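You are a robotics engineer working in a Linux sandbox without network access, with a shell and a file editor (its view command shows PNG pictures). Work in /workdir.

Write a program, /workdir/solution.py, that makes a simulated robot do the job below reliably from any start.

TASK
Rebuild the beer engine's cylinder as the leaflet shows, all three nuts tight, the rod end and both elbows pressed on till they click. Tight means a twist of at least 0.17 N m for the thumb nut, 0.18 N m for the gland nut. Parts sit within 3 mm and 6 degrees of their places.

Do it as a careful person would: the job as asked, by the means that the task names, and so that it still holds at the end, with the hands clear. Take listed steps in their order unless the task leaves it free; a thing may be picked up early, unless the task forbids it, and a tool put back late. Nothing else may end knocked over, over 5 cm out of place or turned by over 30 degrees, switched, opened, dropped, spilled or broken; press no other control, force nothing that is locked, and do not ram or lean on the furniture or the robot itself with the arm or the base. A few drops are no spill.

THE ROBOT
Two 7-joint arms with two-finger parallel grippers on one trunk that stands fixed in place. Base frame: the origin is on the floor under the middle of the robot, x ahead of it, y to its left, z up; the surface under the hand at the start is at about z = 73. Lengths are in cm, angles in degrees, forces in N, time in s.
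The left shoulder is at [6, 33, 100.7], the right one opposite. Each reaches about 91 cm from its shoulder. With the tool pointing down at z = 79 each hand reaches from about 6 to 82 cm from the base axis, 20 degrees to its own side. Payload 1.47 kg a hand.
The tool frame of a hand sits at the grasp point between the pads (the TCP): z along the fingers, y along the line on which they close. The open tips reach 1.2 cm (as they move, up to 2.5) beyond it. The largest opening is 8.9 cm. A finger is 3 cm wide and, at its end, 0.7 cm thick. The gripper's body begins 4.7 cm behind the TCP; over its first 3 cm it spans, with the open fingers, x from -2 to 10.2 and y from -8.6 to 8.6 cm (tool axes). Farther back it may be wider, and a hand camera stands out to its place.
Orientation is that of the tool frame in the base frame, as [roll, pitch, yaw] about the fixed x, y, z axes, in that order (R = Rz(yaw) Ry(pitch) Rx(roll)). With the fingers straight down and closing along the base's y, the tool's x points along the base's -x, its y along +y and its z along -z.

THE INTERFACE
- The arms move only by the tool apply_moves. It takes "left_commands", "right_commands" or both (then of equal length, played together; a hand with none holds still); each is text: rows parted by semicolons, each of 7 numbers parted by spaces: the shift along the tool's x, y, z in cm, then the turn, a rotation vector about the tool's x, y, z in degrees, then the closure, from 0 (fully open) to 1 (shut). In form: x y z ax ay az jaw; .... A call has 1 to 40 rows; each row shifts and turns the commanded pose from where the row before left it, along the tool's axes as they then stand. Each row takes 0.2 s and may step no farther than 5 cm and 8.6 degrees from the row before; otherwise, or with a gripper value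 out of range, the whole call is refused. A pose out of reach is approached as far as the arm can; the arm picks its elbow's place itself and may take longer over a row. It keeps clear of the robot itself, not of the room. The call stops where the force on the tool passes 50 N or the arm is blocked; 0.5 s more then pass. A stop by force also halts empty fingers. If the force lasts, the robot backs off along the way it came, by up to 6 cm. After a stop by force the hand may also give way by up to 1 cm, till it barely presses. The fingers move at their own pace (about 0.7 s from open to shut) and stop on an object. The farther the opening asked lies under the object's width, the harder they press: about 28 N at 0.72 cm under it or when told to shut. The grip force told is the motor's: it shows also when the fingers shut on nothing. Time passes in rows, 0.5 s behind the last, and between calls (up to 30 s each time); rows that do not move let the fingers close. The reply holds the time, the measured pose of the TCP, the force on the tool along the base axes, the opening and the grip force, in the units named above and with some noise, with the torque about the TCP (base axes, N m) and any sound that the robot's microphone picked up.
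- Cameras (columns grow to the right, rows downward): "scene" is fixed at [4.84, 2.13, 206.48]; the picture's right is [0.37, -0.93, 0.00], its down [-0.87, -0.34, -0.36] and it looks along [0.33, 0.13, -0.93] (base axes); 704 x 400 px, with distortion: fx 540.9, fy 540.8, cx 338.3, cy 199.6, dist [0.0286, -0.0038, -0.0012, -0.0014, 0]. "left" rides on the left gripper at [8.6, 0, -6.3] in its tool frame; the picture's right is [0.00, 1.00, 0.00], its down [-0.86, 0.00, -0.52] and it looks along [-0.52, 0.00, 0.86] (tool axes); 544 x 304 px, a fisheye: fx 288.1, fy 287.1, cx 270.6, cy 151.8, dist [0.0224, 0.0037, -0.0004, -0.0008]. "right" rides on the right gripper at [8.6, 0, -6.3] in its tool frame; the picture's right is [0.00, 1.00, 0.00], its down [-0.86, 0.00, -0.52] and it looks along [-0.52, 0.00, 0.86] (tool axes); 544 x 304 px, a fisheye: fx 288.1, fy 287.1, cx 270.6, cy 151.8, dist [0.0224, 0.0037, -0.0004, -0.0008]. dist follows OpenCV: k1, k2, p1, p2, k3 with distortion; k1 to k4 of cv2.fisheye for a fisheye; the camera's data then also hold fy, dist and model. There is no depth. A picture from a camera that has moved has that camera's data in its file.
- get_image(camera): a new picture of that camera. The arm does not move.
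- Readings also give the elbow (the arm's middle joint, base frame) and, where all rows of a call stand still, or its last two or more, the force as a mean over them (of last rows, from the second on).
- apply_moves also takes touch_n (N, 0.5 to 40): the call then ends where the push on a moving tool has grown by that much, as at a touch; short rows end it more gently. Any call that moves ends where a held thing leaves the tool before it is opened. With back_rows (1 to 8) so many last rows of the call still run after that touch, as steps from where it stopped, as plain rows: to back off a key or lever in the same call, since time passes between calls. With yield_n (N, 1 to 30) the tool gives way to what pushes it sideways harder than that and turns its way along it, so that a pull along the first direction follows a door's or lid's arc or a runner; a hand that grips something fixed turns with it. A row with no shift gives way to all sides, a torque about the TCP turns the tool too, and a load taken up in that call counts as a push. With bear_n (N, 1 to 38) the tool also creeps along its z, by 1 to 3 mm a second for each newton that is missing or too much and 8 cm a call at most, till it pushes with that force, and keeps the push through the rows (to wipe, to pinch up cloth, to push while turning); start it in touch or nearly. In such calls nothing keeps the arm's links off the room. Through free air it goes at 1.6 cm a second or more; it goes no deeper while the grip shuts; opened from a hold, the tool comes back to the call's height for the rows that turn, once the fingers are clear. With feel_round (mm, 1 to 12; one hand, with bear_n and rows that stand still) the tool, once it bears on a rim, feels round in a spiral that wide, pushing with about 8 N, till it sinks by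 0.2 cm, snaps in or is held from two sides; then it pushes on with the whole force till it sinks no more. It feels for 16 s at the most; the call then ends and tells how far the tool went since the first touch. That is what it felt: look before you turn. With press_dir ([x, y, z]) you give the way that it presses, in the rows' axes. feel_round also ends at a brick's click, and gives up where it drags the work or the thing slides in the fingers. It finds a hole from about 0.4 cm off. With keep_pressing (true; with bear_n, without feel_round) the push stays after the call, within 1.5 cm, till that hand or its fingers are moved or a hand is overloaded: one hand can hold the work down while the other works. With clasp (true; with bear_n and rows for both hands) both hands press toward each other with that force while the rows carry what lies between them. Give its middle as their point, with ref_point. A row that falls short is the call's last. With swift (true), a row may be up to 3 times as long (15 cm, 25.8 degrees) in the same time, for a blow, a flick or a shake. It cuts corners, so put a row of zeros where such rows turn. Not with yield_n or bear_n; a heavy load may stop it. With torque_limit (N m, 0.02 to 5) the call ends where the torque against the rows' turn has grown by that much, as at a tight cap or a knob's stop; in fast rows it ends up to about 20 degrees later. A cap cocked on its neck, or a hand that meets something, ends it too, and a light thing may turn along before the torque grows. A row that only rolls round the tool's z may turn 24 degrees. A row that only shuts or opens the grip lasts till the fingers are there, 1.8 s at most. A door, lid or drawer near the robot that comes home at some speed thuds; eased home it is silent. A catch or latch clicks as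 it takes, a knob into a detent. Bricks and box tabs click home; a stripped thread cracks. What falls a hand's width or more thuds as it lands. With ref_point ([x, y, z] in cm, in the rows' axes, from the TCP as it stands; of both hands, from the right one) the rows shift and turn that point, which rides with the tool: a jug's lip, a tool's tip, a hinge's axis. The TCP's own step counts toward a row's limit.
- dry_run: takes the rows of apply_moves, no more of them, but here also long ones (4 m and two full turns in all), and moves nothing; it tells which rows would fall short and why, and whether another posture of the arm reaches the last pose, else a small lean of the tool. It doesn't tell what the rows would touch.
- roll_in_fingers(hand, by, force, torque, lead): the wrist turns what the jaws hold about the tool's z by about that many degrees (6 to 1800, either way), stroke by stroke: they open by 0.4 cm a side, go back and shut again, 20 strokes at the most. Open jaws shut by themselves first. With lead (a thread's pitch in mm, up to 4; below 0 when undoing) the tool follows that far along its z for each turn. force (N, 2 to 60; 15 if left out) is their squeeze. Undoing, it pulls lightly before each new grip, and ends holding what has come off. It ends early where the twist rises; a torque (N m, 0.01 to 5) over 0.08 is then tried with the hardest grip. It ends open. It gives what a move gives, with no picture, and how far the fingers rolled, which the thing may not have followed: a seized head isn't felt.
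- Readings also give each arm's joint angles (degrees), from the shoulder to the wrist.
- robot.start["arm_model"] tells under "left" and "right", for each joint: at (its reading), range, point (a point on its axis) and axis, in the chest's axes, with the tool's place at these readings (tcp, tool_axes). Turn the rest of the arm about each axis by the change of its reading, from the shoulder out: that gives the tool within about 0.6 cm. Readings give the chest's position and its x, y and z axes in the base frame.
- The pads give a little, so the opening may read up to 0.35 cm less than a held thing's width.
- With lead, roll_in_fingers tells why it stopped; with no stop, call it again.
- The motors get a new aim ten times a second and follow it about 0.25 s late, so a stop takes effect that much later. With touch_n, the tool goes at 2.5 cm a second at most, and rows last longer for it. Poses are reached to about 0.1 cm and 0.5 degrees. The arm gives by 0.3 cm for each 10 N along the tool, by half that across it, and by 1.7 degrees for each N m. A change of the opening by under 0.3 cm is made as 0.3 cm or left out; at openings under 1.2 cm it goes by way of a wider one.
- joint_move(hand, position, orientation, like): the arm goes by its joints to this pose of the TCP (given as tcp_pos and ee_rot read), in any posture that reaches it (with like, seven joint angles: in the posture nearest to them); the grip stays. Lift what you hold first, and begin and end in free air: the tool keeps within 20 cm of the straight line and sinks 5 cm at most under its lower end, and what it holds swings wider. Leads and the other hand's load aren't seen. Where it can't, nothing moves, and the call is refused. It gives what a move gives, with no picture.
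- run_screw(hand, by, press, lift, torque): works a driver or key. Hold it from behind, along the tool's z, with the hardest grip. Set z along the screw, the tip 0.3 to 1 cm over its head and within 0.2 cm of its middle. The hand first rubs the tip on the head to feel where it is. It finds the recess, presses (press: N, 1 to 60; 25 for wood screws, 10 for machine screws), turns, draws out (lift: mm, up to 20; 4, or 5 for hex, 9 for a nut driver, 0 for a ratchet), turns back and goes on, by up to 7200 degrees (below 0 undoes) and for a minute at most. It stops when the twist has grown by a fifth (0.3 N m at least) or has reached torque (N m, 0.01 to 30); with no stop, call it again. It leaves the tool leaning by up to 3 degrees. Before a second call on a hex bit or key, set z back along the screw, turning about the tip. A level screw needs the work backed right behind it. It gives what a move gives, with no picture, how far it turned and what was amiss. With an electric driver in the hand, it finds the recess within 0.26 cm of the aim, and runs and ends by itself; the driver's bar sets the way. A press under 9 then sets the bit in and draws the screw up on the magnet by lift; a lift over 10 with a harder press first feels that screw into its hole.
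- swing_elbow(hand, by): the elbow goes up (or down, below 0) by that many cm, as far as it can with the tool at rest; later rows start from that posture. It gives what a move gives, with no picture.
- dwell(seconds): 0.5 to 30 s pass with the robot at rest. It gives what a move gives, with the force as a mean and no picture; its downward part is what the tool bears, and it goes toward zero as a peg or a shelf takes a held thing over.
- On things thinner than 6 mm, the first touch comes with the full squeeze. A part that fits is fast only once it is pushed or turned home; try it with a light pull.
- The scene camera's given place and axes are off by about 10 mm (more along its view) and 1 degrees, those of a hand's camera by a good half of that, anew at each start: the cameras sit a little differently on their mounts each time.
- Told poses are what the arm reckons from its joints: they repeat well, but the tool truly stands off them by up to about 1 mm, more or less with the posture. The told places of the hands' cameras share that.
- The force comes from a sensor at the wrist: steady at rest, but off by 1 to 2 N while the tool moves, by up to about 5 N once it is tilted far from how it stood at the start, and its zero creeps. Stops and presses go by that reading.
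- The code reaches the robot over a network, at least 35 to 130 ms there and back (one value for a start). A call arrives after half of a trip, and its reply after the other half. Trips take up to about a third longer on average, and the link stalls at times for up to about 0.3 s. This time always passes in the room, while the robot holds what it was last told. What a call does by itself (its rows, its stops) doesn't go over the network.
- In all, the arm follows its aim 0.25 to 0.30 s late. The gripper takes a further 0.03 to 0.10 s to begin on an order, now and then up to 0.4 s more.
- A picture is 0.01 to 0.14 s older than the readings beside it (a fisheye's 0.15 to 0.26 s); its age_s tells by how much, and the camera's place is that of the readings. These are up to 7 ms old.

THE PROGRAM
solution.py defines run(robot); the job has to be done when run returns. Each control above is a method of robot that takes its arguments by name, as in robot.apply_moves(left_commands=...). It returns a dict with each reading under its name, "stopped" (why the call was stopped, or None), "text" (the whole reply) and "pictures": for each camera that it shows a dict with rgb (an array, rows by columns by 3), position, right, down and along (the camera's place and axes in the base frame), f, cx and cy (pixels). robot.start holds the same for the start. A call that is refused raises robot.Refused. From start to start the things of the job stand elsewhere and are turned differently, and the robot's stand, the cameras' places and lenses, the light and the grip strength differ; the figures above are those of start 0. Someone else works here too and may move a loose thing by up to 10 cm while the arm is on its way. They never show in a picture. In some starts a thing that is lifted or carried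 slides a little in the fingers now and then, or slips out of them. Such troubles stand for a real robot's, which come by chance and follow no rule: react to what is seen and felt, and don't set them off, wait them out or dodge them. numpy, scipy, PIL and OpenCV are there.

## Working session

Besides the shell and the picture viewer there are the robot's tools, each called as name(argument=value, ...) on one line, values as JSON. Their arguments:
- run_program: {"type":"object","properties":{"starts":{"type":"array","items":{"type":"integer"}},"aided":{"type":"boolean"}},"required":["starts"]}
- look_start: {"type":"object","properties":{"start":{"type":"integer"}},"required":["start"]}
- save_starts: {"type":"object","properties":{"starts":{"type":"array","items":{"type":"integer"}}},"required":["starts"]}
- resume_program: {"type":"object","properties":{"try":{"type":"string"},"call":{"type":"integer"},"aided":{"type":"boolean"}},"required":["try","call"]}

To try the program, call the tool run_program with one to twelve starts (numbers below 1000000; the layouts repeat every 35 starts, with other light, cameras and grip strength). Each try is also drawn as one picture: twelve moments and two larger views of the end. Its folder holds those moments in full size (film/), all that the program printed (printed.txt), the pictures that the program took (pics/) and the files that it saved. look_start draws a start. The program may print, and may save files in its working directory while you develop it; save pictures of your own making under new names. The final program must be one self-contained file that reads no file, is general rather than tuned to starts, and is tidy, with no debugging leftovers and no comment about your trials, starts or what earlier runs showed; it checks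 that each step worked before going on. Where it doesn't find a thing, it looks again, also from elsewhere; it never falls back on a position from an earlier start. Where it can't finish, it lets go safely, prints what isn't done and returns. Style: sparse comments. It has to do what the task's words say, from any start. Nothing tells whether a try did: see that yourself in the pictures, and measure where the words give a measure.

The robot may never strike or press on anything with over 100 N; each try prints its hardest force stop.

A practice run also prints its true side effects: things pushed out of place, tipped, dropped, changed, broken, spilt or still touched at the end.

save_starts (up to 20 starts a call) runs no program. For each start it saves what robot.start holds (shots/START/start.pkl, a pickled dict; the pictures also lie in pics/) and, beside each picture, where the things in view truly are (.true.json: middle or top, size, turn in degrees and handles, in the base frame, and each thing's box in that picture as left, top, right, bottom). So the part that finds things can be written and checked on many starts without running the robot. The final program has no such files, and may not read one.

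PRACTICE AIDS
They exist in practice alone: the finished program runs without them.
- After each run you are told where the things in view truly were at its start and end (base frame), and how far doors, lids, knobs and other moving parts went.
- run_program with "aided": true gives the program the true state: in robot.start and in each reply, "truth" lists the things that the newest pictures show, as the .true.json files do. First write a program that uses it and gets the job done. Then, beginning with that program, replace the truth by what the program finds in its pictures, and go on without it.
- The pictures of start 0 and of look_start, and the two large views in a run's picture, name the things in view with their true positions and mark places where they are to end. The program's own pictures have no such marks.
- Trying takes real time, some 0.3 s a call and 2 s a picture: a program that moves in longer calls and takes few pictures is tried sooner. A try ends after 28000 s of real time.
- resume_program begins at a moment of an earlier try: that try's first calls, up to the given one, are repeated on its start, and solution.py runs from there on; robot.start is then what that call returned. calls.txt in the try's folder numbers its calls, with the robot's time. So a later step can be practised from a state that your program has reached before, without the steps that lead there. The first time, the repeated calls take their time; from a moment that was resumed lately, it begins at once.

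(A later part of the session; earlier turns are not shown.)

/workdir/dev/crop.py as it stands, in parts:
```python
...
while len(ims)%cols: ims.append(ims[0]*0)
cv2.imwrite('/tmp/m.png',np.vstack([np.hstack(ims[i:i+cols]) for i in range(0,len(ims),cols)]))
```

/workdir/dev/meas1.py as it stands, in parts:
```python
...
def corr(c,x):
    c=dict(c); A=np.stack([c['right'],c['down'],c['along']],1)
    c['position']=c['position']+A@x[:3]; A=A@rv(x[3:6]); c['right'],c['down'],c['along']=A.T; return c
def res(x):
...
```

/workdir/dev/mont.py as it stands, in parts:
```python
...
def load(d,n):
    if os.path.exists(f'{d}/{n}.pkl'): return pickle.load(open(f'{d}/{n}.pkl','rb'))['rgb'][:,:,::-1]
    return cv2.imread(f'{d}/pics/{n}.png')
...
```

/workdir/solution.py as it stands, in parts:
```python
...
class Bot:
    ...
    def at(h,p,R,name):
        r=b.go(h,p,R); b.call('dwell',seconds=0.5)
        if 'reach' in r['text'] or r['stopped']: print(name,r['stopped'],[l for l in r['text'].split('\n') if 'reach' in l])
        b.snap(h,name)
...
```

```bash
mkdir -p /workdir/src; cd /workdir/src; cat > a_geom.py <<'E'
"""Rebuilds the beer engine's cylinder. Lengths in cm, angles in degrees, base frame."""
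import math

import cv2
import numpy as np
from scipy.spatial.transform import Rotation

HANDS = ("left", "right")
UP = np.array([0.0, 0.0, 1.0])
DOWN = np.diag([-1.0, 1.0, -1.0])
WIDEST = 8.88


class Trouble(Exception):
    """A step did not work."""


# ---------------------------------------------------------------- frames

def turn(v):
    return cv2.Rodrigues(np.radians(np.asarray(v, float)))[0]


def turn_of(R):
    return Rotation.from_matrix(R).as_rotvec(degrees=True)


def frame(p=(0, 0, 0), R=None):
    T = np.eye(4)
    T[:3, 3] = p
    if R is not None:
        T[:3, :3] = R
    return T


def shift(x=0.0, y=0.0, z=0.0):
    return frame((x, y, z))


def spin(x=0.0, y=0.0, z=0.0):
    return frame(R=turn((x, y, z)))


def inv(T):
    return frame(-T[:3, :3].T @ T[:3, 3], T[:3, :3].T)


def carry(T, P):
    return np.asarray(P, float) @ T[:3, :3].T + T[:3, 3]


def nudged(T, d):
    """T shifted by d[:3] and turned about its own origin by d[3:6], both in the outer axes."""
    return frame(T[:3, 3] + d[:3], turn(d[3:6]) @ T[:3, :3])


def unit(v):
    v = np.asarray(v, float)
    return v / (np.linalg.norm(v, axis=-1, keepdims=True) + 1e-12)


def norm(v):
    return float(np.linalg.norm(v))


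def wrap(a):
    return (a + 180.0) % 360.0 - 180.0


def heading(v):
    return math.degrees(math.atan2(v[1], v[0]))


def between(a, b):
    return math.degrees(math.acos(np.clip(unit(a) @ unit(b), -1, 1)))


def swing(a, b):
    """The shortest turn that takes direction a to direction b."""
    axis = np.cross(a, b)
    if norm(axis) < 1e-9:
        axis = np.cross(a, (0.3, 0.5, 0.8))
    return turn(unit(axis) * between(a, b))


def apart(A, B):
    return norm(A[:2, 3] - B[:2, 3])


# ---------------------------------------------------------------- solids

class Lathe:
    """A solid of revolution about its z; outline and bore are lists of (z, radius)."""

    def __init__(self, outline, bore=None, at=None, rims=None):
        self.outline = np.array(outline, float)
        self.bore = None if bore is None else np.array(bore, float)
        self.at = np.eye(4) if at is None else at
        self.back = inv(self.at)
        mouths = [] if bore is None else [bore[0], bore[-1]]
        self.rims = list(outline) + mouths if rims is None else rims

    def depth(self, P):
        """Roughly the distance of the points from the solid; below zero inside it."""
        x, y, z = np.moveaxis(carry(self.back, P), -1, 0)
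        r = np.hypot(x, y)
        side = r - np.interp(z, *self.outline.T)
        if self.bore is not None:
            side = np.maximum(side, np.interp(z, *self.bore.T) - r)
        ends = np.maximum(self.outline[0, 0] - z, z - self.outline[-1, 0])
        return np.where((side > 0) & (ends > 0), np.hypot(side, ends), np.maximum(side, ends))

    def edges(self, eye, step):
        ex, ey, ez = carry(self.back, eye)
        P, T = [], []
        for z, r in self.rims:
            a = np.linspace(0, 2 * np.pi, max(16, int(6.3 * r / step)), endpoint=False)
            c, s = np.cos(a), np.sin(a)
            P.append(np.stack([r * c, r * s, z + 0 * a], 1))
            T.append(np.stack([-s, c, 0 * a], 1))
        for (z0, r0), (z1, r1) in zip(self.outline, self.outline[1:]):
            if z1 - z0 < 0.05:
                continue
            k = (r0 + (r1 - r0) / (z1 - z0) * (ez - z0)) / (math.hypot(ex, ey) + 1e-9)
            if abs(k) >= 1:
                continue
            n = max(1, int((z1 - z0) / step))
            t = (np.arange(n)[:, None] + 0.5) / n
            for a in math.atan2(ey, ex) + math.acos(k) * np.array([1, -1]):
                p0 = np.array([r0 * math.cos(a), r0 * math.sin(a), z0])
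                p1 = np.array([r1 * math.cos(a), r1 * math.sin(a), z1])
                P.append(p0 + t * (p1 - p0))
                T.append(np.tile(unit(p1 - p0), (n, 1)))
        if not P:
            return np.zeros((0, 3)), np.zeros((0, 3))
        return carry(self.at, np.vstack(P)), np.vstack(T) @ self.at[:3, :3].T


class Box:
    def __init__(self, low, high):
        self.low, self.high = np.array(low, float), np.array(high, float)

    def depth(self, P):
        d = np.maximum(self.low - P, P - self.high)
        return np.linalg.norm(np.maximum(d, 0), axis=-1) + np.minimum(d.max(-1), 0)

    def edges(self, eye, step):
        P, T = [], []
        for i in range(3):
            j, k = (i + 1) % 3, (i + 2) % 3
            n = max(1, int((self.high[i] - self.low[i]) / step))
            for a in (self.low[j], self.high[j]):
                for b in (self.low[k], self.high[k]):
                    p = np.empty((n, 3))
                    p[:, i] = self.low[i] + (np.arange(n) + 0.5) / n * (self.high[i] - self.low[i])
                    p[:, j], p[:, k] = a, b
                    P.append(p)
                    T.append(np.tile(np.eye(3)[i], (n, 1)))
        return np.vstack(P), np.vstack(T)


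class Mouth:
    """The round edge of a hole in a face whose normal is z."""

    def __init__(self, x, y, z, r):
        self.ring = Lathe([(z, r), (z, r)], at=shift(x, y), rims=[(z, r)])

    def depth(self, P):
        return np.full(P.shape[:-1], 1e3)

    def edges(self, eye, step):
        return self.ring.edges(eye, step / 2)


def depth_in(solids, P):
    return np.min([s.depth(P) for s in solids], axis=0)


RAY_STEPS = np.cumsum(np.linspace(0.06, 0.6, 26))


def hidden(solids, P, eye):
    along = unit(eye - P)[:, None] * RAY_STEPS[:, None]
    return depth_in(solids, P[:, None] + along).min(1) < -0.015
E
cat > b_shot.py <<'E'


# ---------------------------------------------------------------- pictures

class Shot:
    """A picture, with the told place of its camera and of the tool that carries it."""

    def __init__(self, picture, mount, tool=None, opening=WIDEST):
        self.rgb = np.ascontiguousarray(picture["rgb"])
        self.smooth = cv2.GaussianBlur(self.rgb.astype(np.float32), (0, 0), 0.6)
        axes = np.stack([picture[k] for k in ("right", "down", "along")], 1)
        u, _, v = np.linalg.svd(axes)
        self.told = frame(picture["position"], u @ v)
        self.mount, self.tool, self.opening = mount, tool, opening
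        self.focal = np.array([picture["f"], picture.get("fy", picture["f"])])
        self.centre = np.array([picture["cx"], picture["cy"]])
        self.dist = np.array(picture.get("dist", [0] * 5), float)
        self.fisheye = picture.get("model") == "fisheye"
        self.size = np.array(self.rgb.shape[1::-1])
        self.blind = np.zeros(self.rgb.shape[:2], np.uint8)
        if tool is not None:
            self.mask_fingers()

    def place(self, mount=None):
        m = self.mount if mount is None else mount
        return self.told @ frame(m[:3], turn(m[3:]))

    def lens(self, Q):
        x, y, z = np.moveaxis(Q, -1, 0)
        k = self.dist
        if self.fisheye:
            r = np.hypot(x, y) + 1e-12
            t = np.arctan2(r, z)
            s = t * (1 + t * t * (k[0] + t * t * (k[1] + t * t * (k[2] + t * t * k[3])))) / r
            s = np.where(t < 1.45, s, 9 / r)
            return self.centre + self.focal * np.stack([x * s, y * s], -1)
        z = np.maximum(z, 0.8 * np.hypot(x, y) + 1e-9)
        x, y = x / z, y / z
        q = x * x + y * y
        s = 1 + q * (k[0] + q * (k[1] + q * k[4]))
        return self.centre + self.focal * np.stack([x * s + 2 * k[2] * x * y + k[3] * (q + 2 * x * x),
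                                                    y * s + k[2] * (q + 2 * y * y) + 2 * k[3] * x * y], -1)

    def pixel(self, P):
        return self.lens(carry(inv(self.place()), P))

    def ray(self, uv):
        uv = np.asarray(uv, float)
        K = np.array([[self.focal[0], 0, self.centre[0]], [0, self.focal[1], self.centre[1]], [0, 0, 1]])
        undo = cv2.fisheye.undistortPoints if self.fisheye else cv2.undistortPoints
        n = undo(uv.reshape(-1, 1, 2), K, self.dist).reshape(-1, 2)
        return unit(np.c_[n, np.ones(len(n))] @ self.place()[:3, :3].T).reshape(uv.shape[:-1] + (3,))

    def at_height(self, uv, z):
        eye, d = self.place()[:3, 3], self.ray(uv)
        return eye + d * (z - eye[2]) / np.minimum(d[..., 2:], -1e-3)

    def mask_fingers(self):
        self.blind[:] = 0
        for corners in finger_hulls(self.opening):
            t = np.linspace(0, 1, 5)[:, None, None, None]
            dense = (corners[:, None] * t + corners[None] * (1 - t)).reshape(-1, 3)
            uv = self.pixel(carry(self.tool, dense))
            cv2.fillConvexPoly(self.blind, cv2.convexHull(np.round(uv).astype(np.int32)), 1)
        grow = 5 if self.mount.any() else 45
        self.blind = cv2.dilate(self.blind, np.ones((grow, grow), np.uint8))

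    def sees(self, uv, border=2):
        inside = ((uv >= border) & (uv <= self.size - 1 - border)).all(-1)
        u, v = np.moveaxis(np.clip(np.round(uv), 0, self.size - 1).astype(int), -1, 0)
        return inside & (self.blind[v, u] == 0)


def sample(image, uv):
    flat = uv.reshape(len(uv), -1, 2).astype(np.float32)
    out = cv2.remap(image, flat[..., 0], flat[..., 1], cv2.INTER_LINEAR, borderMode=cv2.BORDER_REPLICATE)
    return out.reshape(uv.shape[:-1] + image.shape[2:])


def tip_reach(opening):
    """How far the finger tips stand beyond the TCP."""
    return math.sqrt(5.5 ** 2 - (opening / 2 - 0.9) ** 2) - 2.99


def finger_hulls(opening):
    tip, half = tip_reach(opening), opening / 2
    pad = [(x, half + y, tip - z) for x in (-1.6, 1.6) for y, z in ((0, 0), (0.75, 0), (0, 4.0), (1.35, 4.0))]
    link = [(x, half + y, tip - z) for x in (-1.6, 1.6) for y, z in ((0.2, 3.6), (1.8, 3.6), (-1, 7), (3.6, 6.5))]
    return [np.array(h) * (1, side, 1) for h in (pad, link) for side in (-1, 1)]


# ---------------------------------------------------------------- fitting models to edges

class Sight:
    """A body in a shot. relative(x) gives the body's pose in the camera's axes for parameters x."""

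    def __init__(self, shot, solids, relative, screens=(), clear=False, masked=True):
        self.shot, self.solids, self.relative = shot, solids, relative
        self.screens, self.clear, self.masked = screens, clear, masked

    def outline(self, x):
        shot, T = self.shot, self.relative(x)
        eye = inv(T)[:3, 3]
        step = max(0.08, 3.0 * norm(eye) / shot.focal[0])
        parts = [s.edges(eye, step) for s in self.solids]
        P, tangent = np.vstack([p for p, _ in parts]), np.vstack([t for _, t in parts])
        uv = shot.lens(carry(T, P))
        keep = shot.sees(uv, 3) if self.masked else ((uv > 3) & (uv < shot.size - 4)).all(1)
        P, tangent, uv = P[keep], tangent[keep], uv[keep]
        keep = np.ones(len(P), bool)
        if len(P) and not self.clear:
            keep &= ~hidden(self.solids, P, eye)
        for solids, pose in self.screens if len(P) else ():
            to_screen = inv(pose) @ shot.place()
            keep &= ~hidden(solids, carry(to_screen @ T, P), to_screen[:3, 3])
        self.P, tangent, self.uv = P[keep], tangent[keep], uv[keep]
        self.along = unit(shot.lens(carry(T, self.P + 0.01 * tangent)) - self.uv)
        self.normal = self.along[:, ::-1] * (1, -1)

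    def profiles(self, reach):
        """The strength of the colour step at half-pixel offsets across each outline point."""
        offsets = np.arange(-reach - 1, reach + 1.01, 0.5)
        line = self.uv[:, None] + offsets[:, None] * self.normal[:, None]
        colour = sum(sample(self.shot.smooth, line + k * self.along[:, None]) for k in (-1, 0, 1)) / 3
        step = np.linalg.norm(colour[:, 2:] - colour[:, :-2], axis=2)
        return offsets[1:-1], step, step / (colour[:, 1:-1].mean(2) + 40)

    def match(self, x, reach):
        self.outline(x)
        if not len(self.P):
            self.target, self.weight = self.uv, np.zeros(0)
            return
        offsets, step, contrast = self.profiles(reach)
        a, b, c = step[:, :-2], step[:, 1:-1], step[:, 2:]
        offsets, contrast = offsets[1:-1], contrast[:, 1:-1]
        merit = ((b >= a) & (b > c)) * np.sqrt(contrast) * np.exp(-0.6 * (offsets / reach) ** 2)
        i, j = np.arange(len(b)), merit.argmax(1)
        a, b, c = a[i, j], b[i, j], c[i, j]
        offset = offsets[j] + 0.25 * np.clip((c - a) / (2 * b - a - c + 1e-6), -1, 1)
        self.target = self.uv + offset[:, None] * self.normal
        self.weight = (merit[i, j] > 0) * np.clip((contrast[i, j] - 0.025) / 0.08, 0, 1)

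    def misses(self, x):
        return ((self.shot.lens(carry(self.relative(x), self.P)) - self.target) * self.normal).sum(1)


class Fit:
    """Gauss-Newton on the edges of several sights, with a Gaussian prior of the given spread."""

    def __init__(self, sights, start, spread, reaches=(5, 4, 3, 2, 2, 1.5), centre=None):
        x, spread = np.array(start, float), np.array(spread, float)
        centre = x.copy() if centre is None else np.array(centre, float)
        free = np.flatnonzero(spread > 0)
        stiff = 1 / spread[free] ** 2
        for reach in reaches:
            for s in sights:
                s.match(x, reach)
            weight = np.concatenate([s.weight for s in sights])
            miss = np.concatenate([s.misses(x) for s in sights])
            J = np.stack([np.concatenate([s.misses(x + 1e-3 * np.eye(len(x))[k]) for s in sights]) - miss
                          for k in free], 1) * 1e3
            d = np.zeros(len(free))
            for scale in (0.6, 0.4, 0.3, 0.3):
                w = 0.5 * weight / (1 + ((miss + J @ d) / (scale * reach)) ** 2) ** 2
                H = (J.T * w) @ J + np.diag(stiff)
                d = -np.linalg.solve(H, (J.T * w) @ miss + stiff * (x - centre)[free])
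            x[free] += d
        self.x, self.count = x, len(miss)
        self.error = np.zeros(len(x))
        self.error[free] = np.sqrt(np.diag(np.linalg.inv(H)))
        self.shares = [float(np.mean(s.weight * (abs(s.misses(x)) < 0.9))) if len(s.weight) else 0.0 for s in sights]
        self.share = float(np.mean(weight * (abs(miss + J @ d) < 0.9))) if len(miss) else 0.0
E
cat > /workdir/dev/dv.py <<'E'
import sys,pickle,glob,os,json,time
def _load(files):
    src=''.join(open(f).read() for f in files)
    exec(compile(src,'<src>','exec'),globals())
_load(sorted(glob.glob('/workdir/src/[a-y]_*.py')))
np.set_printoptions(precision=3,suppress=True,linewidth=170)
def old_shot(d,n,mount,hand=None):
    c=pickle.load(open(f'/workdir/{d}/{n}.pkl','rb'))
    if hand is None: hand=min(HANDS,key=lambda h:norm(c[h+'_pose'][0]-c['position']))
    s=Shot(c,mount,frame(*c[hand+'_pose']),c[hand+'_open']); s.raw=c; s.name=n; return s
def draw(sights,x,sc=4,pad=12,box=None,dots=True):
    shot=sights[0].shot
    for s in sights: s.outline(x)
    uv=np.vstack([s.uv for s in sights])
    if box is None:
        lo=np.maximum(uv.min(0)-pad,0).astype(int); hi=np.minimum(uv.max(0)+pad,shot.size).astype(int)
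    else: lo,hi=np.array(box[:2]),np.array(box[2:])
    im=shot.rgb[lo[1]:hi[1],lo[0]:hi[0],::-1]
    if sc>20: sc=sc/max(im.shape[:2])
    im=cv2.resize(im,None,fx=sc,fy=sc,interpolation=cv2.INTER_CUBIC)
    if dots:
      for p in uv: cv2.circle(im,tuple(np.round(((p-lo+.5)*sc-.5)*16).astype(int)),16,(255,0,255),-1,cv2.LINE_AA,4)
    return np.ascontiguousarray(im[::-1,::-1]) if shot.fisheye else im
def tile(ims,width=1900,out='/tmp/m.png',labels=None):
    rows=[[]];w=0
    for i,im in enumerate(ims):
        im=np.ascontiguousarray(im)
        if labels: cv2.putText(im,str(labels[i]),(3,13),0,0.45,(0,0,0),3);cv2.putText(im,str(labels[i]),(3,13),0,0.45,(0,255,255),1)
        if w+im.shape[1]>width and rows[-1]: rows.append([]);w=0
        rows[-1].append(im);w+=im.shape[1]
    R=[]
    for r in rows:
        h=max(i.shape[0] for i in r); R.append(np.hstack([np.pad(i,((0,h-i.shape[0]),(0,2),(0,0))) for i in r]))
    W=max(r.shape[1] for r in R)
    cv2.imwrite(out,np.vstack([np.pad(r,((0,2),(0,W-r.shape[1]),(0,0))) for r in R]))
def measure(items,x0,spread,names,reaches=(5,4,3,2,2,1.5,1.5,1.5)):
    """items: (shot, solids(x), relative(x)); dimensions are parameters too."""
    class S(Sight):
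        def __init__(s,shot,f,rel,clear=False,masked=True): Sight.__init__(s,shot,None,rel,clear=clear,masked=masked); s.f=f
        def outline(s,x):
            s.solids=s.f(x); Sight.outline(s,x); s.x0=x.copy()
            s.eye=inv(s.relative(x))[:3,3]; s.step=max(0.08,3.0*norm(s.eye)/s.shot.focal[0])
            s.allP=np.vstack([q.edges(s.eye,s.step)[0] for q in s.solids])
            from scipy.spatial import cKDTree
            s.idx=cKDTree(s.allP).query(s.P)[1] if len(s.P) else np.zeros(0,int)
        def misses(s,x):
            P=np.vstack([q.edges(s.eye,s.step)[0] for q in s.f(x)])
            if len(P)!=len(s.allP):
                P2=np.vstack([q.edges(s.eye,s.step)[0] for q in s.f(2*s.x0-x)])
                P=2*s.allP-P2 if len(P2)==len(s.allP) else s.allP
            return ((s.shot.lens(carry(s.relative(x),P[s.idx]))-s.target)*s.normal).sum(1)
    ss=[S(*i) for i in items]
    f=Fit(ss,x0,spread,reaches)
    print(' '.join(f'{n}={v:.3f}({e:.3f})' for n,v,e in zip(names,f.x,f.error) if e>0)); print('share',np.round(f.shares,2))
    return f,ss
class Pm:
    def __init__(s,**k): s.names=list(k); s.x0=[v[0] for v in k.values()]; s.sp=[v[1] for v in k.values()]
    def __call__(s,x):
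        class O: pass
        o=O(); o.__dict__.update(zip(s.names,x)); return o
E
cd /workdir; cat > dev/meas2.py <<'E'
from dv import *
m0=np.array([0.73,-0.38,-0.86,-0.08,-0.31,-0.53])
shots=[old_shot('runs/005_start0',n,m0) for n in 'fix_0 fix_1 fix_3 fixtop_0 fixtop_1 fixlow_0 fixlow_1'.split()]
tops=[old_shot('runs/005_start0',n,m0) for n in 'top_0 top_1 top_2 fixtop_1 fix_0'.split()]
pm=Pm(**{f'm{i}':(m0[i],1) for i in range(6)},x=(55.87,1),y=(11.92,1),z=(73,1),yaw=(0,2),pb=(6.2,1),pf=(-8.6,1),pw=(7.9,1),ph=(.4,.2),bx=(3.7,.5),by=(6.3,.5),H=(3,.3),tf=(-7.5,.5),tw=(1.5,.3),tz=(3.2,.3),px=(-5.8,.3),pr=(.62,.2),hr=(.5,.2),ry=(5,.2),rr=(.3,.1),rz=(17.6,.5),ro=(3.3,.2),ri=(3.1,.2),rh=(.3,.2),
 X=(65.8,1),Y=(-8.62,1),YAW=(-7,3),tx=(3.1,.3),ty=(6.3,.3),th=(1.4,.3),ttf=(-6,.3),ttw=(1.45,.3),tpx=(-4.6,.3),tpr=(.48,.2),thr=(.38,.1),br=(1.15,.2),bh=(4.4,.2),bi=(.92,.1),tty=(5,.2))
def fx(x):
    o=pm(x)
    return [Box((o.pf,-o.pw,0),(o.pb,o.pw,o.ph)),Box((-o.bx,-o.by,o.ph),(o.bx,o.by,o.H)),Box((o.tf,-o.tw,o.ph),(-o.bx,o.tw,o.tz)),Mouth(o.px,0,o.tz,o.pr),Mouth(0,0,o.H,o.hr),
      *[Lathe([(o.H,o.rr),(o.rz,o.rr)],at=shift(0,s*o.ry)) for s in(-1,1)],Lathe([(o.H,o.ro),(o.H+o.rh,o.ro)],[(o.H,o.ri),(o.H+o.rh,o.ri)])]
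def tp(x):
    o=pm(x)
    return [Box((-o.tx,-o.ty,0),(o.tx,o.ty,o.th)),Box((o.ttf,-o.ttw,0),(-o.tx,o.ttw,o.th)),Mouth(o.tpx,0,o.th,o.tpr),Mouth(0,o.tty,o.th,o.thr),Mouth(0,-o.tty,o.th,o.thr),Lathe([(o.th,o.br),(o.bh,o.br)]),Mouth(0,0,o.bh,o.bi)]
it=[(s,fx,lambda x,s=s:inv(s.place(x[:6]))@shift(*x[6:9])@spin(z=x[9])) for s in shots]
it+=[(s,tp,lambda x,s=s:inv(s.place(x[:6]))@shift(pm(x).X,pm(x).Y,x[8])@spin(z=pm(x).YAW)) for s in tops]
f,ss=measure(it,pm.x0,pm.sp,pm.names)
tile([draw([ss[i]],f.x,900 if i==6 else 620) for i in (6,0,4,8,7)])
E
cd dev; time python3 meas2.py
```

```text
m0=0.657(0.018) m1=-0.304(0.028) m2=-0.915(0.027) m3=0.036(0.041) m4=-0.241(0.038) m5=-0.537(0.040) x=55.898(0.008) y=11.867(0.009) z=73.051(0.032) yaw=-0.156(0.065) pb=6.294(0.024) pf=-8.639(0.014) pw=7.924(0.012) ph=0.501(0.034) bx=3.755(0.010) by=6.266(0.011) H=3.018(0.031) tf=-7.387(0.018) tw=1.589(0.009) tz=3.031(0.036) px=-5.830(0.019) pr=0.665(0.010) hr=0.525(0.016) ry=5.013(0.008) rr=0.278(0.004) rz=17.631(0.037) ro=3.250(0.010) ri=3.250(0.010) rh=0.104(0.018) X=65.829(0.014) Y=-8.666(0.011) YAW=-7.139(0.092) tx=3.111(0.009) ty=6.315(0.012) th=1.266(0.027) ttf=-6.005(0.020) ttw=1.491(0.011) tpx=-4.610(0.020) tpr=0.507(0.013) thr=0.346(0.013) br=1.280(0.013) bh=4.256(0.033) bi=0.976(0.015) tty=4.997(0.019)
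share [0.82 0.83 0.8  0.8  0.7  0.82 0.61 0.77 0.8  0.8  0.81 0.86]
real	0m4.890s
user	0m5.722s
sys	0m0.133s
```

View /tmp/m.png

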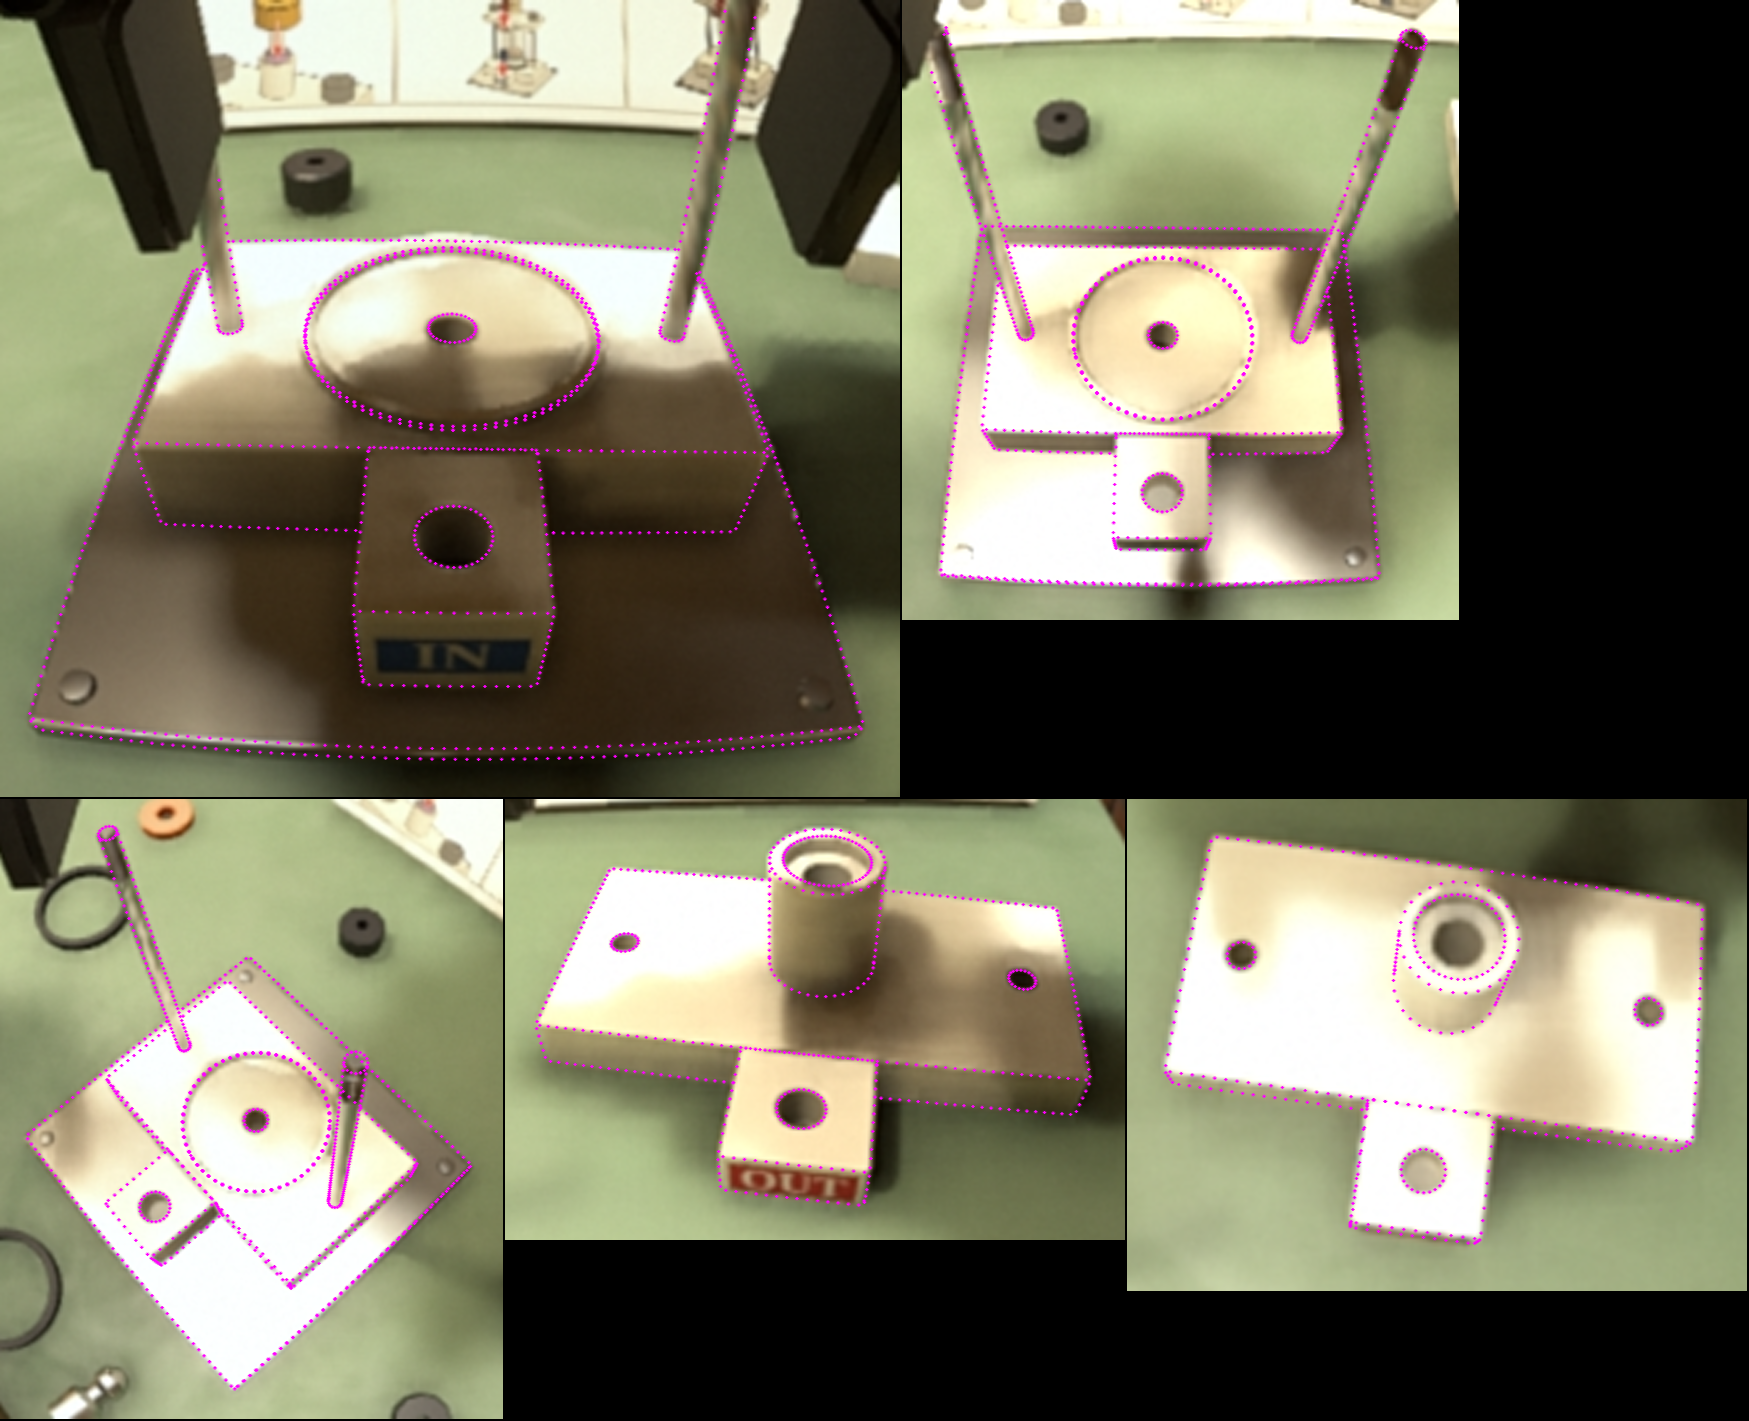

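```bash
cd /workdir/src; cat > d_arm.py <<'E'


# ---------------------------------------------------------------- arms

def lean_and_yaw(T):
    """A tool's orientation as a lean away from straight down (rotation vector) after a yaw."""
    lean = swing(-UP, T[:3, 2])
    return turn_of(lean), heading(lean.T @ T[:3, 1]) - 90


def tool_pose(p, yaw, lean=(0, 0, 0)):
    return frame(p, turn(lean) @ turn((0, 0, yaw)) @ DOWN)


def glide(A, B, laps=0, step=4.0, degrees=8.0):
    """Poses from A (left out) to B; laps adds whole turns of yaw to the short way round."""
    (lean_a, yaw_a), (lean_b, yaw_b) = lean_and_yaw(A), lean_and_yaw(B)
    sweep = wrap(yaw_b - yaw_a) + 360 * laps
    arc = math.hypot(sweep, norm(lean_b - lean_a)) + 0.3 * min(abs(sweep), norm(lean_b - lean_a))
    n = max(1, math.ceil(norm(B[:3, 3] - A[:3, 3]) / step), math.ceil(arc / degrees))
    return [tool_pose(A[:3, 3] + t * (B[:3, 3] - A[:3, 3]), yaw_a + t * sweep, lean_a + t * (lean_b - lean_a))
            for t in np.arange(1, n + 1) / n]


class Chain:
    """Kinematics of one arm, for many postures at once."""

    def __init__(self, model, chest):
        self.zero = np.array(model["at"], float)
        self.range = np.array(model["range"], float)
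        self.points = carry(chest, model["point"])
        self.axes = unit(np.array(model["axis"], float) @ chest[:3, :3].T)
        u, _, v = np.linalg.svd(np.array(model["tool_axes"], float).T)
        self.tool = chest @ frame(model["tcp"], u @ v)
        self.cross = np.array([np.cross(np.eye(3), a) for a in self.axes])
        self.shoulder = self.points[0]

    def forward(self, q):
        a = np.radians(q - self.zero)[..., None, None]
        turns = np.eye(3) + np.sin(a) * self.cross + (1 - np.cos(a)) * (self.cross @ self.cross)
        R, t = np.tile(np.eye(3), (len(q), 1, 1)), np.zeros((len(q), 3))
        points, axes = [], []
        for i in range(7):
            points.append(R @ self.points[i] + t)
            axes.append(R @ self.axes[i])
            R = R @ turns[:, i]
            t = points[-1] - R @ self.points[i]
        T = np.tile(np.eye(4), (len(q), 1, 1))
        T[:, :3, :3], T[:, :3, 3] = R @ self.tool[:3, :3], R @ self.tool[:3, 3] + t
        return T, np.stack(points, 1), np.stack(axes, 1)

    def solve(self, goals, rounds=30):
        """Elbow-up postures for the goals, and how far they fall short. The last joint is not limited."""
        goals = np.array(goals).reshape(-1, 4, 4)
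        wrist = goals[:, :3, 3] - 24.7 * goals[:, :3, 2] - self.shoulder
        q = np.tile([0.0, 10.0, 0.0, 100.0, 0.0, 70.0, 0.0], (len(goals), 1))
        sense = self.axes[0][2]
        straight = self.forward(q[:1])[0][0, :3, 3] - self.shoulder
        q[:, 0] = sense * wrap(np.degrees(np.arctan2(wrist[:, 1], wrist[:, 0])) - heading(straight))
        moving = [0, 1, 3, 4, 5]
        for _ in range(rounds):
            T, points, axes = self.forward(q)
            z = T[:, :3, 2]
            miss = np.c_[(goals[:, :3, 3] - T[:, :3, 3]) / 25, goals[:, :3, 2] - z]
            J = np.concatenate([np.cross(axes, T[:, None, :3, 3] - points) / 25, np.cross(axes, z[:, None])], 2)
            J = J[:, moving]
            d = np.degrees(np.linalg.solve(J @ J.transpose(0, 2, 1) + 2e-3 * np.eye(5), J @ miss[..., None]))[..., 0]
            q[:, moving] += d / np.maximum(1, abs(d).max(1, keepdims=True) / 20)
            q = np.clip(q, np.maximum(self.range[:, 0], [-170, -110, 0, 22, -120, -80, 0]), self.range[:, 1])
            if abs(d).max() < 0.05:
                break
        T, _, axes = self.forward(q)
        x, want = T[:, :3, 0], goals[:, :3, 0]
        q[:, 6] = np.degrees(np.arctan2((np.cross(x, want) * axes[:, 6]).sum(1), (x * want).sum(1)))
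        short = np.linalg.norm(goals[:, :3, 3] - T[:, :3, 3], axis=1)
        return q, short + 25 * np.linalg.norm(goals[:, :3, 2] - T[:, :3, 2], axis=1)

    def ease(self, q, short):
        """At least 1 where postures are well inside what the arm can do, below 0 where they are not."""
        room = np.minimum(q - self.range[:, 0], self.range[:, 1] - q)
        return np.min([1 - short / 0.15 + 9 * (short < 0.05), (q[:, 3] - 30) / 14, (q[:, 5] - 6) / 14,
                       (room[:, 6] - 8) / 20, (room[:, [0, 1, 3, 5]].min(1) - 10) / 15,
                       (115 - abs(q[:, 4])) / 20], axis=0)
E
cat > /workdir/dev/logger.py <<'E'


class Logged:
    def __init__(self, robot):
        self._r, self.start, self.Refused, self.log = robot, robot.start, robot.Refused, [("start", {}, robot.start)]

    def __getattr__(self, name):
        def call(**k):
            try:
                r = getattr(self._r, name)(**k)
            except self.Refused as e:
                self.log.append((name, k, str(e)))
                raise
            keep = dict(r)
            if name != "get_image":
                keep.pop("pictures", None)
            self.log.append((name, k, keep))
            return r
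        return call


_run = run


def run(robot):
    import pickle, time, traceback
    r = Logged(robot)
    t = time.time(); c = time.process_time()
    try:
        _run(r)
    except Exception:
        traceback.print_exc(file=__import__("sys").stdout)
    finally:
        pickle.dump(r.log, open("log.pkl", "wb"))
        print("real %.0f cpu %.0f" % (time.time() - t, time.process_time() - c))
E
cat > /workdir/dev/build.sh <<'E'
#!/bin/bash
# build.sh main.py [final]
cd /workdir
cat src/[a-y]_*.py $1 > solution.py
[ "$2" = final ] || cat dev/logger.py >> solution.py
python3 -m py_compile solution.py && wc -l solution.py
E
chmod +x /workdir/dev/build.sh
cd /workdir/dev; cat > t1.py <<'E'
from dv import *
d=pickle.load(open('/workdir/shots/0/start.pkl','rb'))
chest=frame(d['chest position'],np.array(d['chest axes']).T)
for h in HANDS:
    c=Chain(d['arm_model'][h],chest)
    print(c.forward(c.zero[None])[0][0])
    G=[tool_pose(d[h+'_tcp_pos'],0),tool_pose([79.36,8.99,92.25],0,(0,-22,0)),tool_pose([55,12,80],180,(0,-45,0)),tool_pose([55,12,80],90),tool_pose([55,12,80],-90),tool_pose([55,12,80],90,(-60,0,0)),tool_pose([55,12,80],-90,(60,0,0)),tool_pose([28,30,75],0)]
    t=time.time(); q,s=c.solve(G); print(time.time()-t); print(np.c_[q,s,c.ease(q,s)].round(1)); print(abs(c.forward(q)[0]-np.array(G)).max((1,2)))
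E
python3 t1.py
```

```text
[[ -1.      0.001  -0.002  37.88 ]
 [  0.001   1.     -0.001  26.54 ]
 [  0.002  -0.001  -1.    109.75 ]
 [  0.      0.      0.      1.   ]]
0.005930900573730469
[[  11.4  -29.3    0.   122.8   -0.    86.5 -168.6    0.    -0.1]
 [  19.9   51.8    0.    54.4   -9.1   53.3 -156.     0.     0.6]
 [  24.3   19.1    0.   129.2 -120.    19.9  139.4    0.2   -0.2]
 [  23.2   24.9    0.   113.3    0.    41.8  -66.8    0.     2.6]
 [  23.2   24.9    0.   113.3    0.    41.8  113.2    0.     2.6]
 [   3.4   32.1    0.   116.3   75.8   63.1 -144.     0.     1.2]
 [  41.5   56.9    0.    70.5  -41.    98.7  143.     0.     1.2]
 [   7.7  -15.1    0.   178.6   -0.    16.4 -172.3    0.    -0.5]]
[0.018 0.017 0.012 0.011 0.017 0.015 0.019 0.018]
[[ -1.      0.002   0.001  38.53 ]
 [  0.002   1.      0.001  -7.32 ]
 [ -0.001   0.001  -1.    115.67 ]
 [  0.      0.      0.      1.   ]]
0.0055201053619384766
[[  38.4   -9.8    0.    96.2    0.    93.7 -141.6    0.     1.3]
 [  32.7   71.2    0.    22.   -12.1   64.1 -144.7    5.8  -37.7]
 [  48.5   38.8    0.    99.9  -77.7   32.8  114.1    0.     1.9]
 [  42.6   49.3    0.    72.     0.    58.8  132.6    0.     1.7]
 [  42.6   49.3    0.    72.     0.    58.8  -47.4    0.     3. ]
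 [  61.7  114.8    0.    22.   -66.3  133.2  150.4   48.9 -324.9]
 [  31.1   42.     0.    99.6   93.1   47.9 -134.2    0.     1.1]
 [  70.8   54.3    0.    71.6    0.    54.1 -109.2    0.     2.9]]
[ 0.009  3.333  0.007  0.011  0.005 20.844  0.01   0.009]
```

```bash
cd /workdir/dev; cat > xbot.py <<'E'


class X:
    def __init__(s,robot):
        s.r=robot; s.last=robot.start; s.jaw={h:0.0 for h in HANDS}
        chest=frame(s.last['chest position'],np.array(s.last['chest axes']).T)
        s.chain={h:Chain(robot.start['arm_model'][h],chest) for h in HANDS}
    def pose(s,h): return frame(s.last[h+'_tcp_pos'],Rotation.from_euler('xyz',s.last[h+'_ee_rot'],degrees=True).as_matrix())
    def call(s,name,**k):
        r=getattr(s.r,name)(**k)
        if 'left_tcp_pos' in r: s.last=r
        return r
    def play(s,h,rows,**k):
        for i in range(0,len(rows),40):
            r=s.call('apply_moves',**{h+'_commands':'; '.join(' '.join('%.4f'%v for v in x) for x in rows[i:i+40])},**k)
            if r['stopped'] or 'out of reach' in r['text']: print('!!',r['stopped'],[l for l in r['text'].split('\n') if 'reach' in l])
            if r['stopped']: break
        return r
    def follow(s,h,poses,still=0,**k):
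        A=s.pose(h); rows=[]
        for B in poses:
            D=inv(A)@B; rows.append([*D[:3,3],*turn_of(D[:3,:3]),s.jaw[h]]); A=B
        return s.play(h,rows+[[0]*6+[s.jaw[h]]]*still,**k)
    def path(s,h,A,B,**k):
        best=None
        for laps in (0,1,-1):
            g=glide(A,B,laps,**k); q,_=s.chain[h].solve([A]+g); w=abs(np.unwrap(q[:,6],period=360)).max()
            if best is None or w<best[0]-20: best=(w,g)
        return best[1]
    def go(s,h,B,step=4,still=0,**k): return s.follow(h,s.path(h,s.pose(h),B,step=step),still,**k)
    def visit(s,h,B,z):
        A=s.pose(h); A1=A.copy(); A1[2,3]=max(z,A[2,3]); B1=B.copy(); B1[2,3]=max(z,B[2,3])
        return s.follow(h,glide(A,A1)+s.path(h,A1,B1)+glide(B1,B),2)
    def grip(s,h,w):
        s.jaw[h]=float(np.clip(1-w/WIDEST,0,1)); return s.play(h,[[0]*6+[s.jaw[h]]])
    def snap(s,h,name):
        import pickle
        r=s.call('get_image',camera=h); c=dict(r['pictures'][h]); c['truth']=r.get('truth')
        for hh in HANDS: T=s.pose(hh); c[hh+'_pose']=(T[:3,3],T[:3,:3]); c[hh+'_open']=s.last[hh+'_opening']; c[hh+'_q']=s.last[hh+'_joint angles']
        pickle.dump(c,open(name+'.pkl','wb')); return c
    def cam(s,target,dist,yaw,pitch=0):
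        T=tool_pose((0,0,0),yaw)@spin(y=pitch); T[:3,3]=np.array(target)-T[:3,:3]@(np.array([-0.517,0,0.856])*dist+[8.6,0,-6.3]); return T
    def show(s,h,tag=''):
        r=s.last; print(tag,r['time'],r[h+'_tcp_pos'],r[h+'_ee_rot'],'F',r[h+'_wrist_force'],'M',r[h+'_moment'],'w',r[h+'_opening'],r[h+'_grasp_force'],r['stopped'],[l for l in r['text'].split('\n') if not l.startswith(('left_','right_','time','chest'))])
E
cat > x2.py <<'E'

def run(robot):
    b=X(robot); np.set_printoptions(precision=1,suppress=True,linewidth=200)
    F=np.array([55.9,11.9,78])
    def q(h,tag):
        qq,sh=b.chain[h].solve([b.pose(h)]); print(tag,h,b.last[h+'_joint angles'],'mine',qq[0],b.last[h+'_elbow'])
    b.visit('right',tool_pose([30,-40,110],-30),110)
    for i,yaw in enumerate([0,60,120,180,240,300]):
        b.visit('left',b.cam(F,27,yaw,10),100); b.snap('left',f'Lcal_{i}'); q('left',yaw)
    for ln in [(0,-20,0),(0,-35,0),(0,-50,0),(0,-70,0),(0,-50,0),(50,0,0),(0,0,0),(-50,0,0),(0,0,0)]:
        b.go('left',tool_pose([50,12,103],180,ln),still=2); q('left',ln)
    # commanded pose and force
    b.grip('left',0)
    b.visit('left',tool_pose([40,50,78],90),103); b.show('left','above')
    b.play('left',[[0,0,0.3,0,0,0,1]]*15,touch_n=3); b.show('left','touch')
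    b.play('left',[[0,0,0,0,0,0,1]]*3); b.show('left','zero')
    b.play('left',[[0,0,0.2,0,0,0,1]]+[[0,0,0,0,0,0,1]]*3); b.show('left','+0.2')
    b.play('left',[[0,0,0,0,0,0,1]]*3); b.show('left','zero')
    b.play('left',[[0,0,0.2,0,0,0,1]]+[[0,0,0,0,0,0,1]]*3); b.show('left','+0.2')
    b.play('left',[[0,0,0,0,0,0,1]]*3); b.show('left','zero')
    b.call('dwell',seconds=1); b.show('left','dwell')
    b.play('left',[[0,0,-1,0,0,0,1]]+[[0,0,0,0,0,0,1]]*3); b.show('left','-1')
    b.play('left',[[0,0,0,0,0,0,1]]*10,bear_n=8); b.show('left','bear')
    b.play('left',[[0,0,0,0,0,0,1]]*3); b.show('left','zero')
    b.play('left',[[0,0,-1,0,0,0,1]]+[[0,0,0,0,0,0,1]]*3); b.show('left','-1')
    for w in (2.5,5.4,8.88):
        b.go('left',tool_pose([40,50,76.5],90)); b.grip('left',w); b.play('left',[[0,0,0.1,0,0,0,b.jaw['left']]]*30,touch_n=2); b.show('left','touch w')
    b.visit('left',tool_pose([35,45,110],30),105)
    for i,yaw in enumerate([0,-60,-120,-180,-240,-300]):
        b.visit('right',b.cam(F,27,yaw,-5 if yaw>-90 or yaw<-270 else 15),100); b.snap('right',f'Rcal_{i}'); q('right',yaw)
    b.visit('right',tool_pose([40,-25,108],-150),108)
    b.visit('right',b.cam([45,22,114],26,-270,-58),108); q('right','side')
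    for k,yaw in enumerate([0,45,90,180,270]):
        b.visit('left',tool_pose([45,22,106],yaw),106)
        for j,op in enumerate([8.88,5.4,2.5] if yaw in (90,270) else [2.5]):
            b.grip('left',op); b.snap('right',f'grip_{k}_{j}')
    b.call('get_image',camera='scene')
E
./build.sh "dev/xbot.py dev/x2.py"
```

```text
555 solution.py
```

run_program(starts=[0])

```text
start 0: the program ran to its end; ended at 140 s after 83 calls; force stops 0; side effects: none; picture: runs/006_start0/film.png
truly, at the start (base frame, cm): inlet valve middle [47.2, 40.0, 74.4], turned -147.0 degrees; barrel seal middle [41.7, 14.6, 73.3], turned 73.0 degrees; barrel seal middle [57.6, 29.5, 73.3], turned -148.0 degrees; cylinder barrel middle [51.0, 47.3, 78.9], turned 37.0 degrees; piston middle [47.4, 28.6, 83.5], turned -165.0 degrees; piston flap middle [65.4, 31.5, 73.4], turned -110.0 degrees; top end middle [64.4, -8.4, 75.2], turned -97.0 degrees; rod seal middle [41.6, 36.3, 73.5], turned -23.0 degrees; thumb nut middle [52.0, -2.4, 73.9], turned -12.0 degrees; thumb nut middle [67.3, 16.7, 73.9], turned -175.0 degrees; gland nut middle [39.5, -9.5, 74.0], turned -113.0 degrees; rod end middle [42.1, 7.8, 73.9], turned 0.0 degrees; inlet elbow middle [40.5, -18.9, 73.7], turned -121.0 degrees; outlet elbow middle [31.7, 30.3, 73.7], turned 5.0 degrees
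truly, at the end (base frame, cm): inlet valve middle [47.2, 40.0, 74.4], turned -147.0 degrees; barrel seal middle [41.7, 14.6, 73.3], turned 73.0 degrees; barrel seal middle [57.6, 29.5, 73.3], turned -148.0 degrees; cylinder barrel middle [51.0, 47.3, 78.9], turned 37.0 degrees; piston middle [47.4, 28.6, 83.5], turned -165.0 degrees; piston flap middle [65.4, 31.5, 73.4], turned -110.0 degrees; top end middle [64.4, -8.4, 75.2], turned -97.0 degrees; rod seal middle [41.6, 36.3, 73.5], turned -23.0 degrees; thumb nut middle [52.0, -2.4, 73.9], turned -12.0 degrees; thumb nut middle [67.3, 16.7, 73.9], turned -175.0 degrees; gland nut middle [39.5, -9.5, 74.0], turned -113.0 degrees; rod end middle [42.1, 7.8, 73.9], turned 0.0 degrees; inlet elbow middle [40.5, -18.9, 73.7], turned -121.0 degrees; outlet elbow middle [31.7, 30.3, 73.7], turned 5.0 degrees; cylinder leaflet middle [84.3, 4.7, 86.3], turned -87.0 degrees
pose now lies on the row's line, as far along as the tool got"]
!! stopped in row 25 (left hand): the force on the tool changed by as much as was asked; the commanded pose now lies on the row's line, as far along as the tool got []
touch w 89.1 [39.98, 49.99, 74.23] [-179.8, 0.1, -90.2] F [0.5, -0.1, 0.2] M [0.01, 0.06, 0.0] w 8.88 0.0 stopped in row 25 (left hand): the force on the tool changed by as much as was asked; the commanded pose now lies on the row's line, as far along as the tool got ["left joints allow a turn about the tool's z of: [110.0, -280.0]", "stopped in row 25 (left hand): the force on the tool changed by as much as was asked; the commanded pose now lies on the row's line, as far along as the tool got"]
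0 right [40.9, 28.5, 8.5, 83.7, -8.6, 64.9, -128.3] mine [  47.5   28.3    0.    83.7   -4.2   64.6 -130.9] [19.52, -20.3, 124.0]
!! None ['right hand out of reach, approached as far as the arm can: row 9 (row 9: the arm is stretched; short by 0.5 cm and 3.0 degrees)']
-60 right [48.7, 56.5, 1.3, 26.0, -5.6, 98.3, -82.0] mine [ 49.   57.1   0.   24.8  -4.5  98.9 -82.2] [23.98, -12.39, 112.5]
-120 right [46.2, 31.8, -7.3, 79.6, 10.8, 55.1, -25.0] mine [ 40.8  31.7   0.   79.6   5.9  54.7 -22.3] [20.18, -19.1, 122.8]
-180 right [61.1, 35.8, -23.6, 75.5, 3.8, 60.0, 41.1] mine [ 44.8  33.9   0.   75.2 -12.3  60.7  49.7] [18.01, -15.61, 121.61]
-240 right [55.2, 52.9, -21.9, 42.7, 2.8, 89.5, 101.4] mine [ 46.5  51.5   0.   42.6 -14.2  90.1 107.4] [22.61, -12.51, 114.51]
!! None ['right hand out of reach, approached as far as the arm can: row 2 (row 2: the arm is stretched; short by 0.9 cm and 0.0 degrees)']
-300 right [51.3, 59.4, -20.5, 24.2, 3.1, 100.6, 100.9] mine [ 46.8  59.3   0.   22.9 -14.5 101.6 104.7] [24.8, -12.5, 111.4]
!! None ['right hand out of reach, approached as far as the arm can: row 1 (row 1: the arm is stretched; short by 2.6 cm and 0.0 degrees)']
!! None ['right hand out of reach, approached as far as the arm can: row 1 (row 1: the arm is stretched; short by 2.5 cm and 0.0 degrees)']
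side right [51.1, 59.2, -20.5, 23.2, 3.0, 101.7, 100.8] mine [ 46.9  58.7   0.   22.9 -14.5 102.3 104.6] [24.78, -12.59, 111.5]
!! None ['left hand out of reach, approached as far as the arm can: row 8 (row 8: the arm would meet the other arm; short by 0.0 cm and 7.0 degrees)']
!! None ['left hand out of reach, approached as far as the arm can: row 2 (row 2: the arm would meet the other arm; short by 0.1 cm and 8.0 degrees)']
real 101 cpu 1
```

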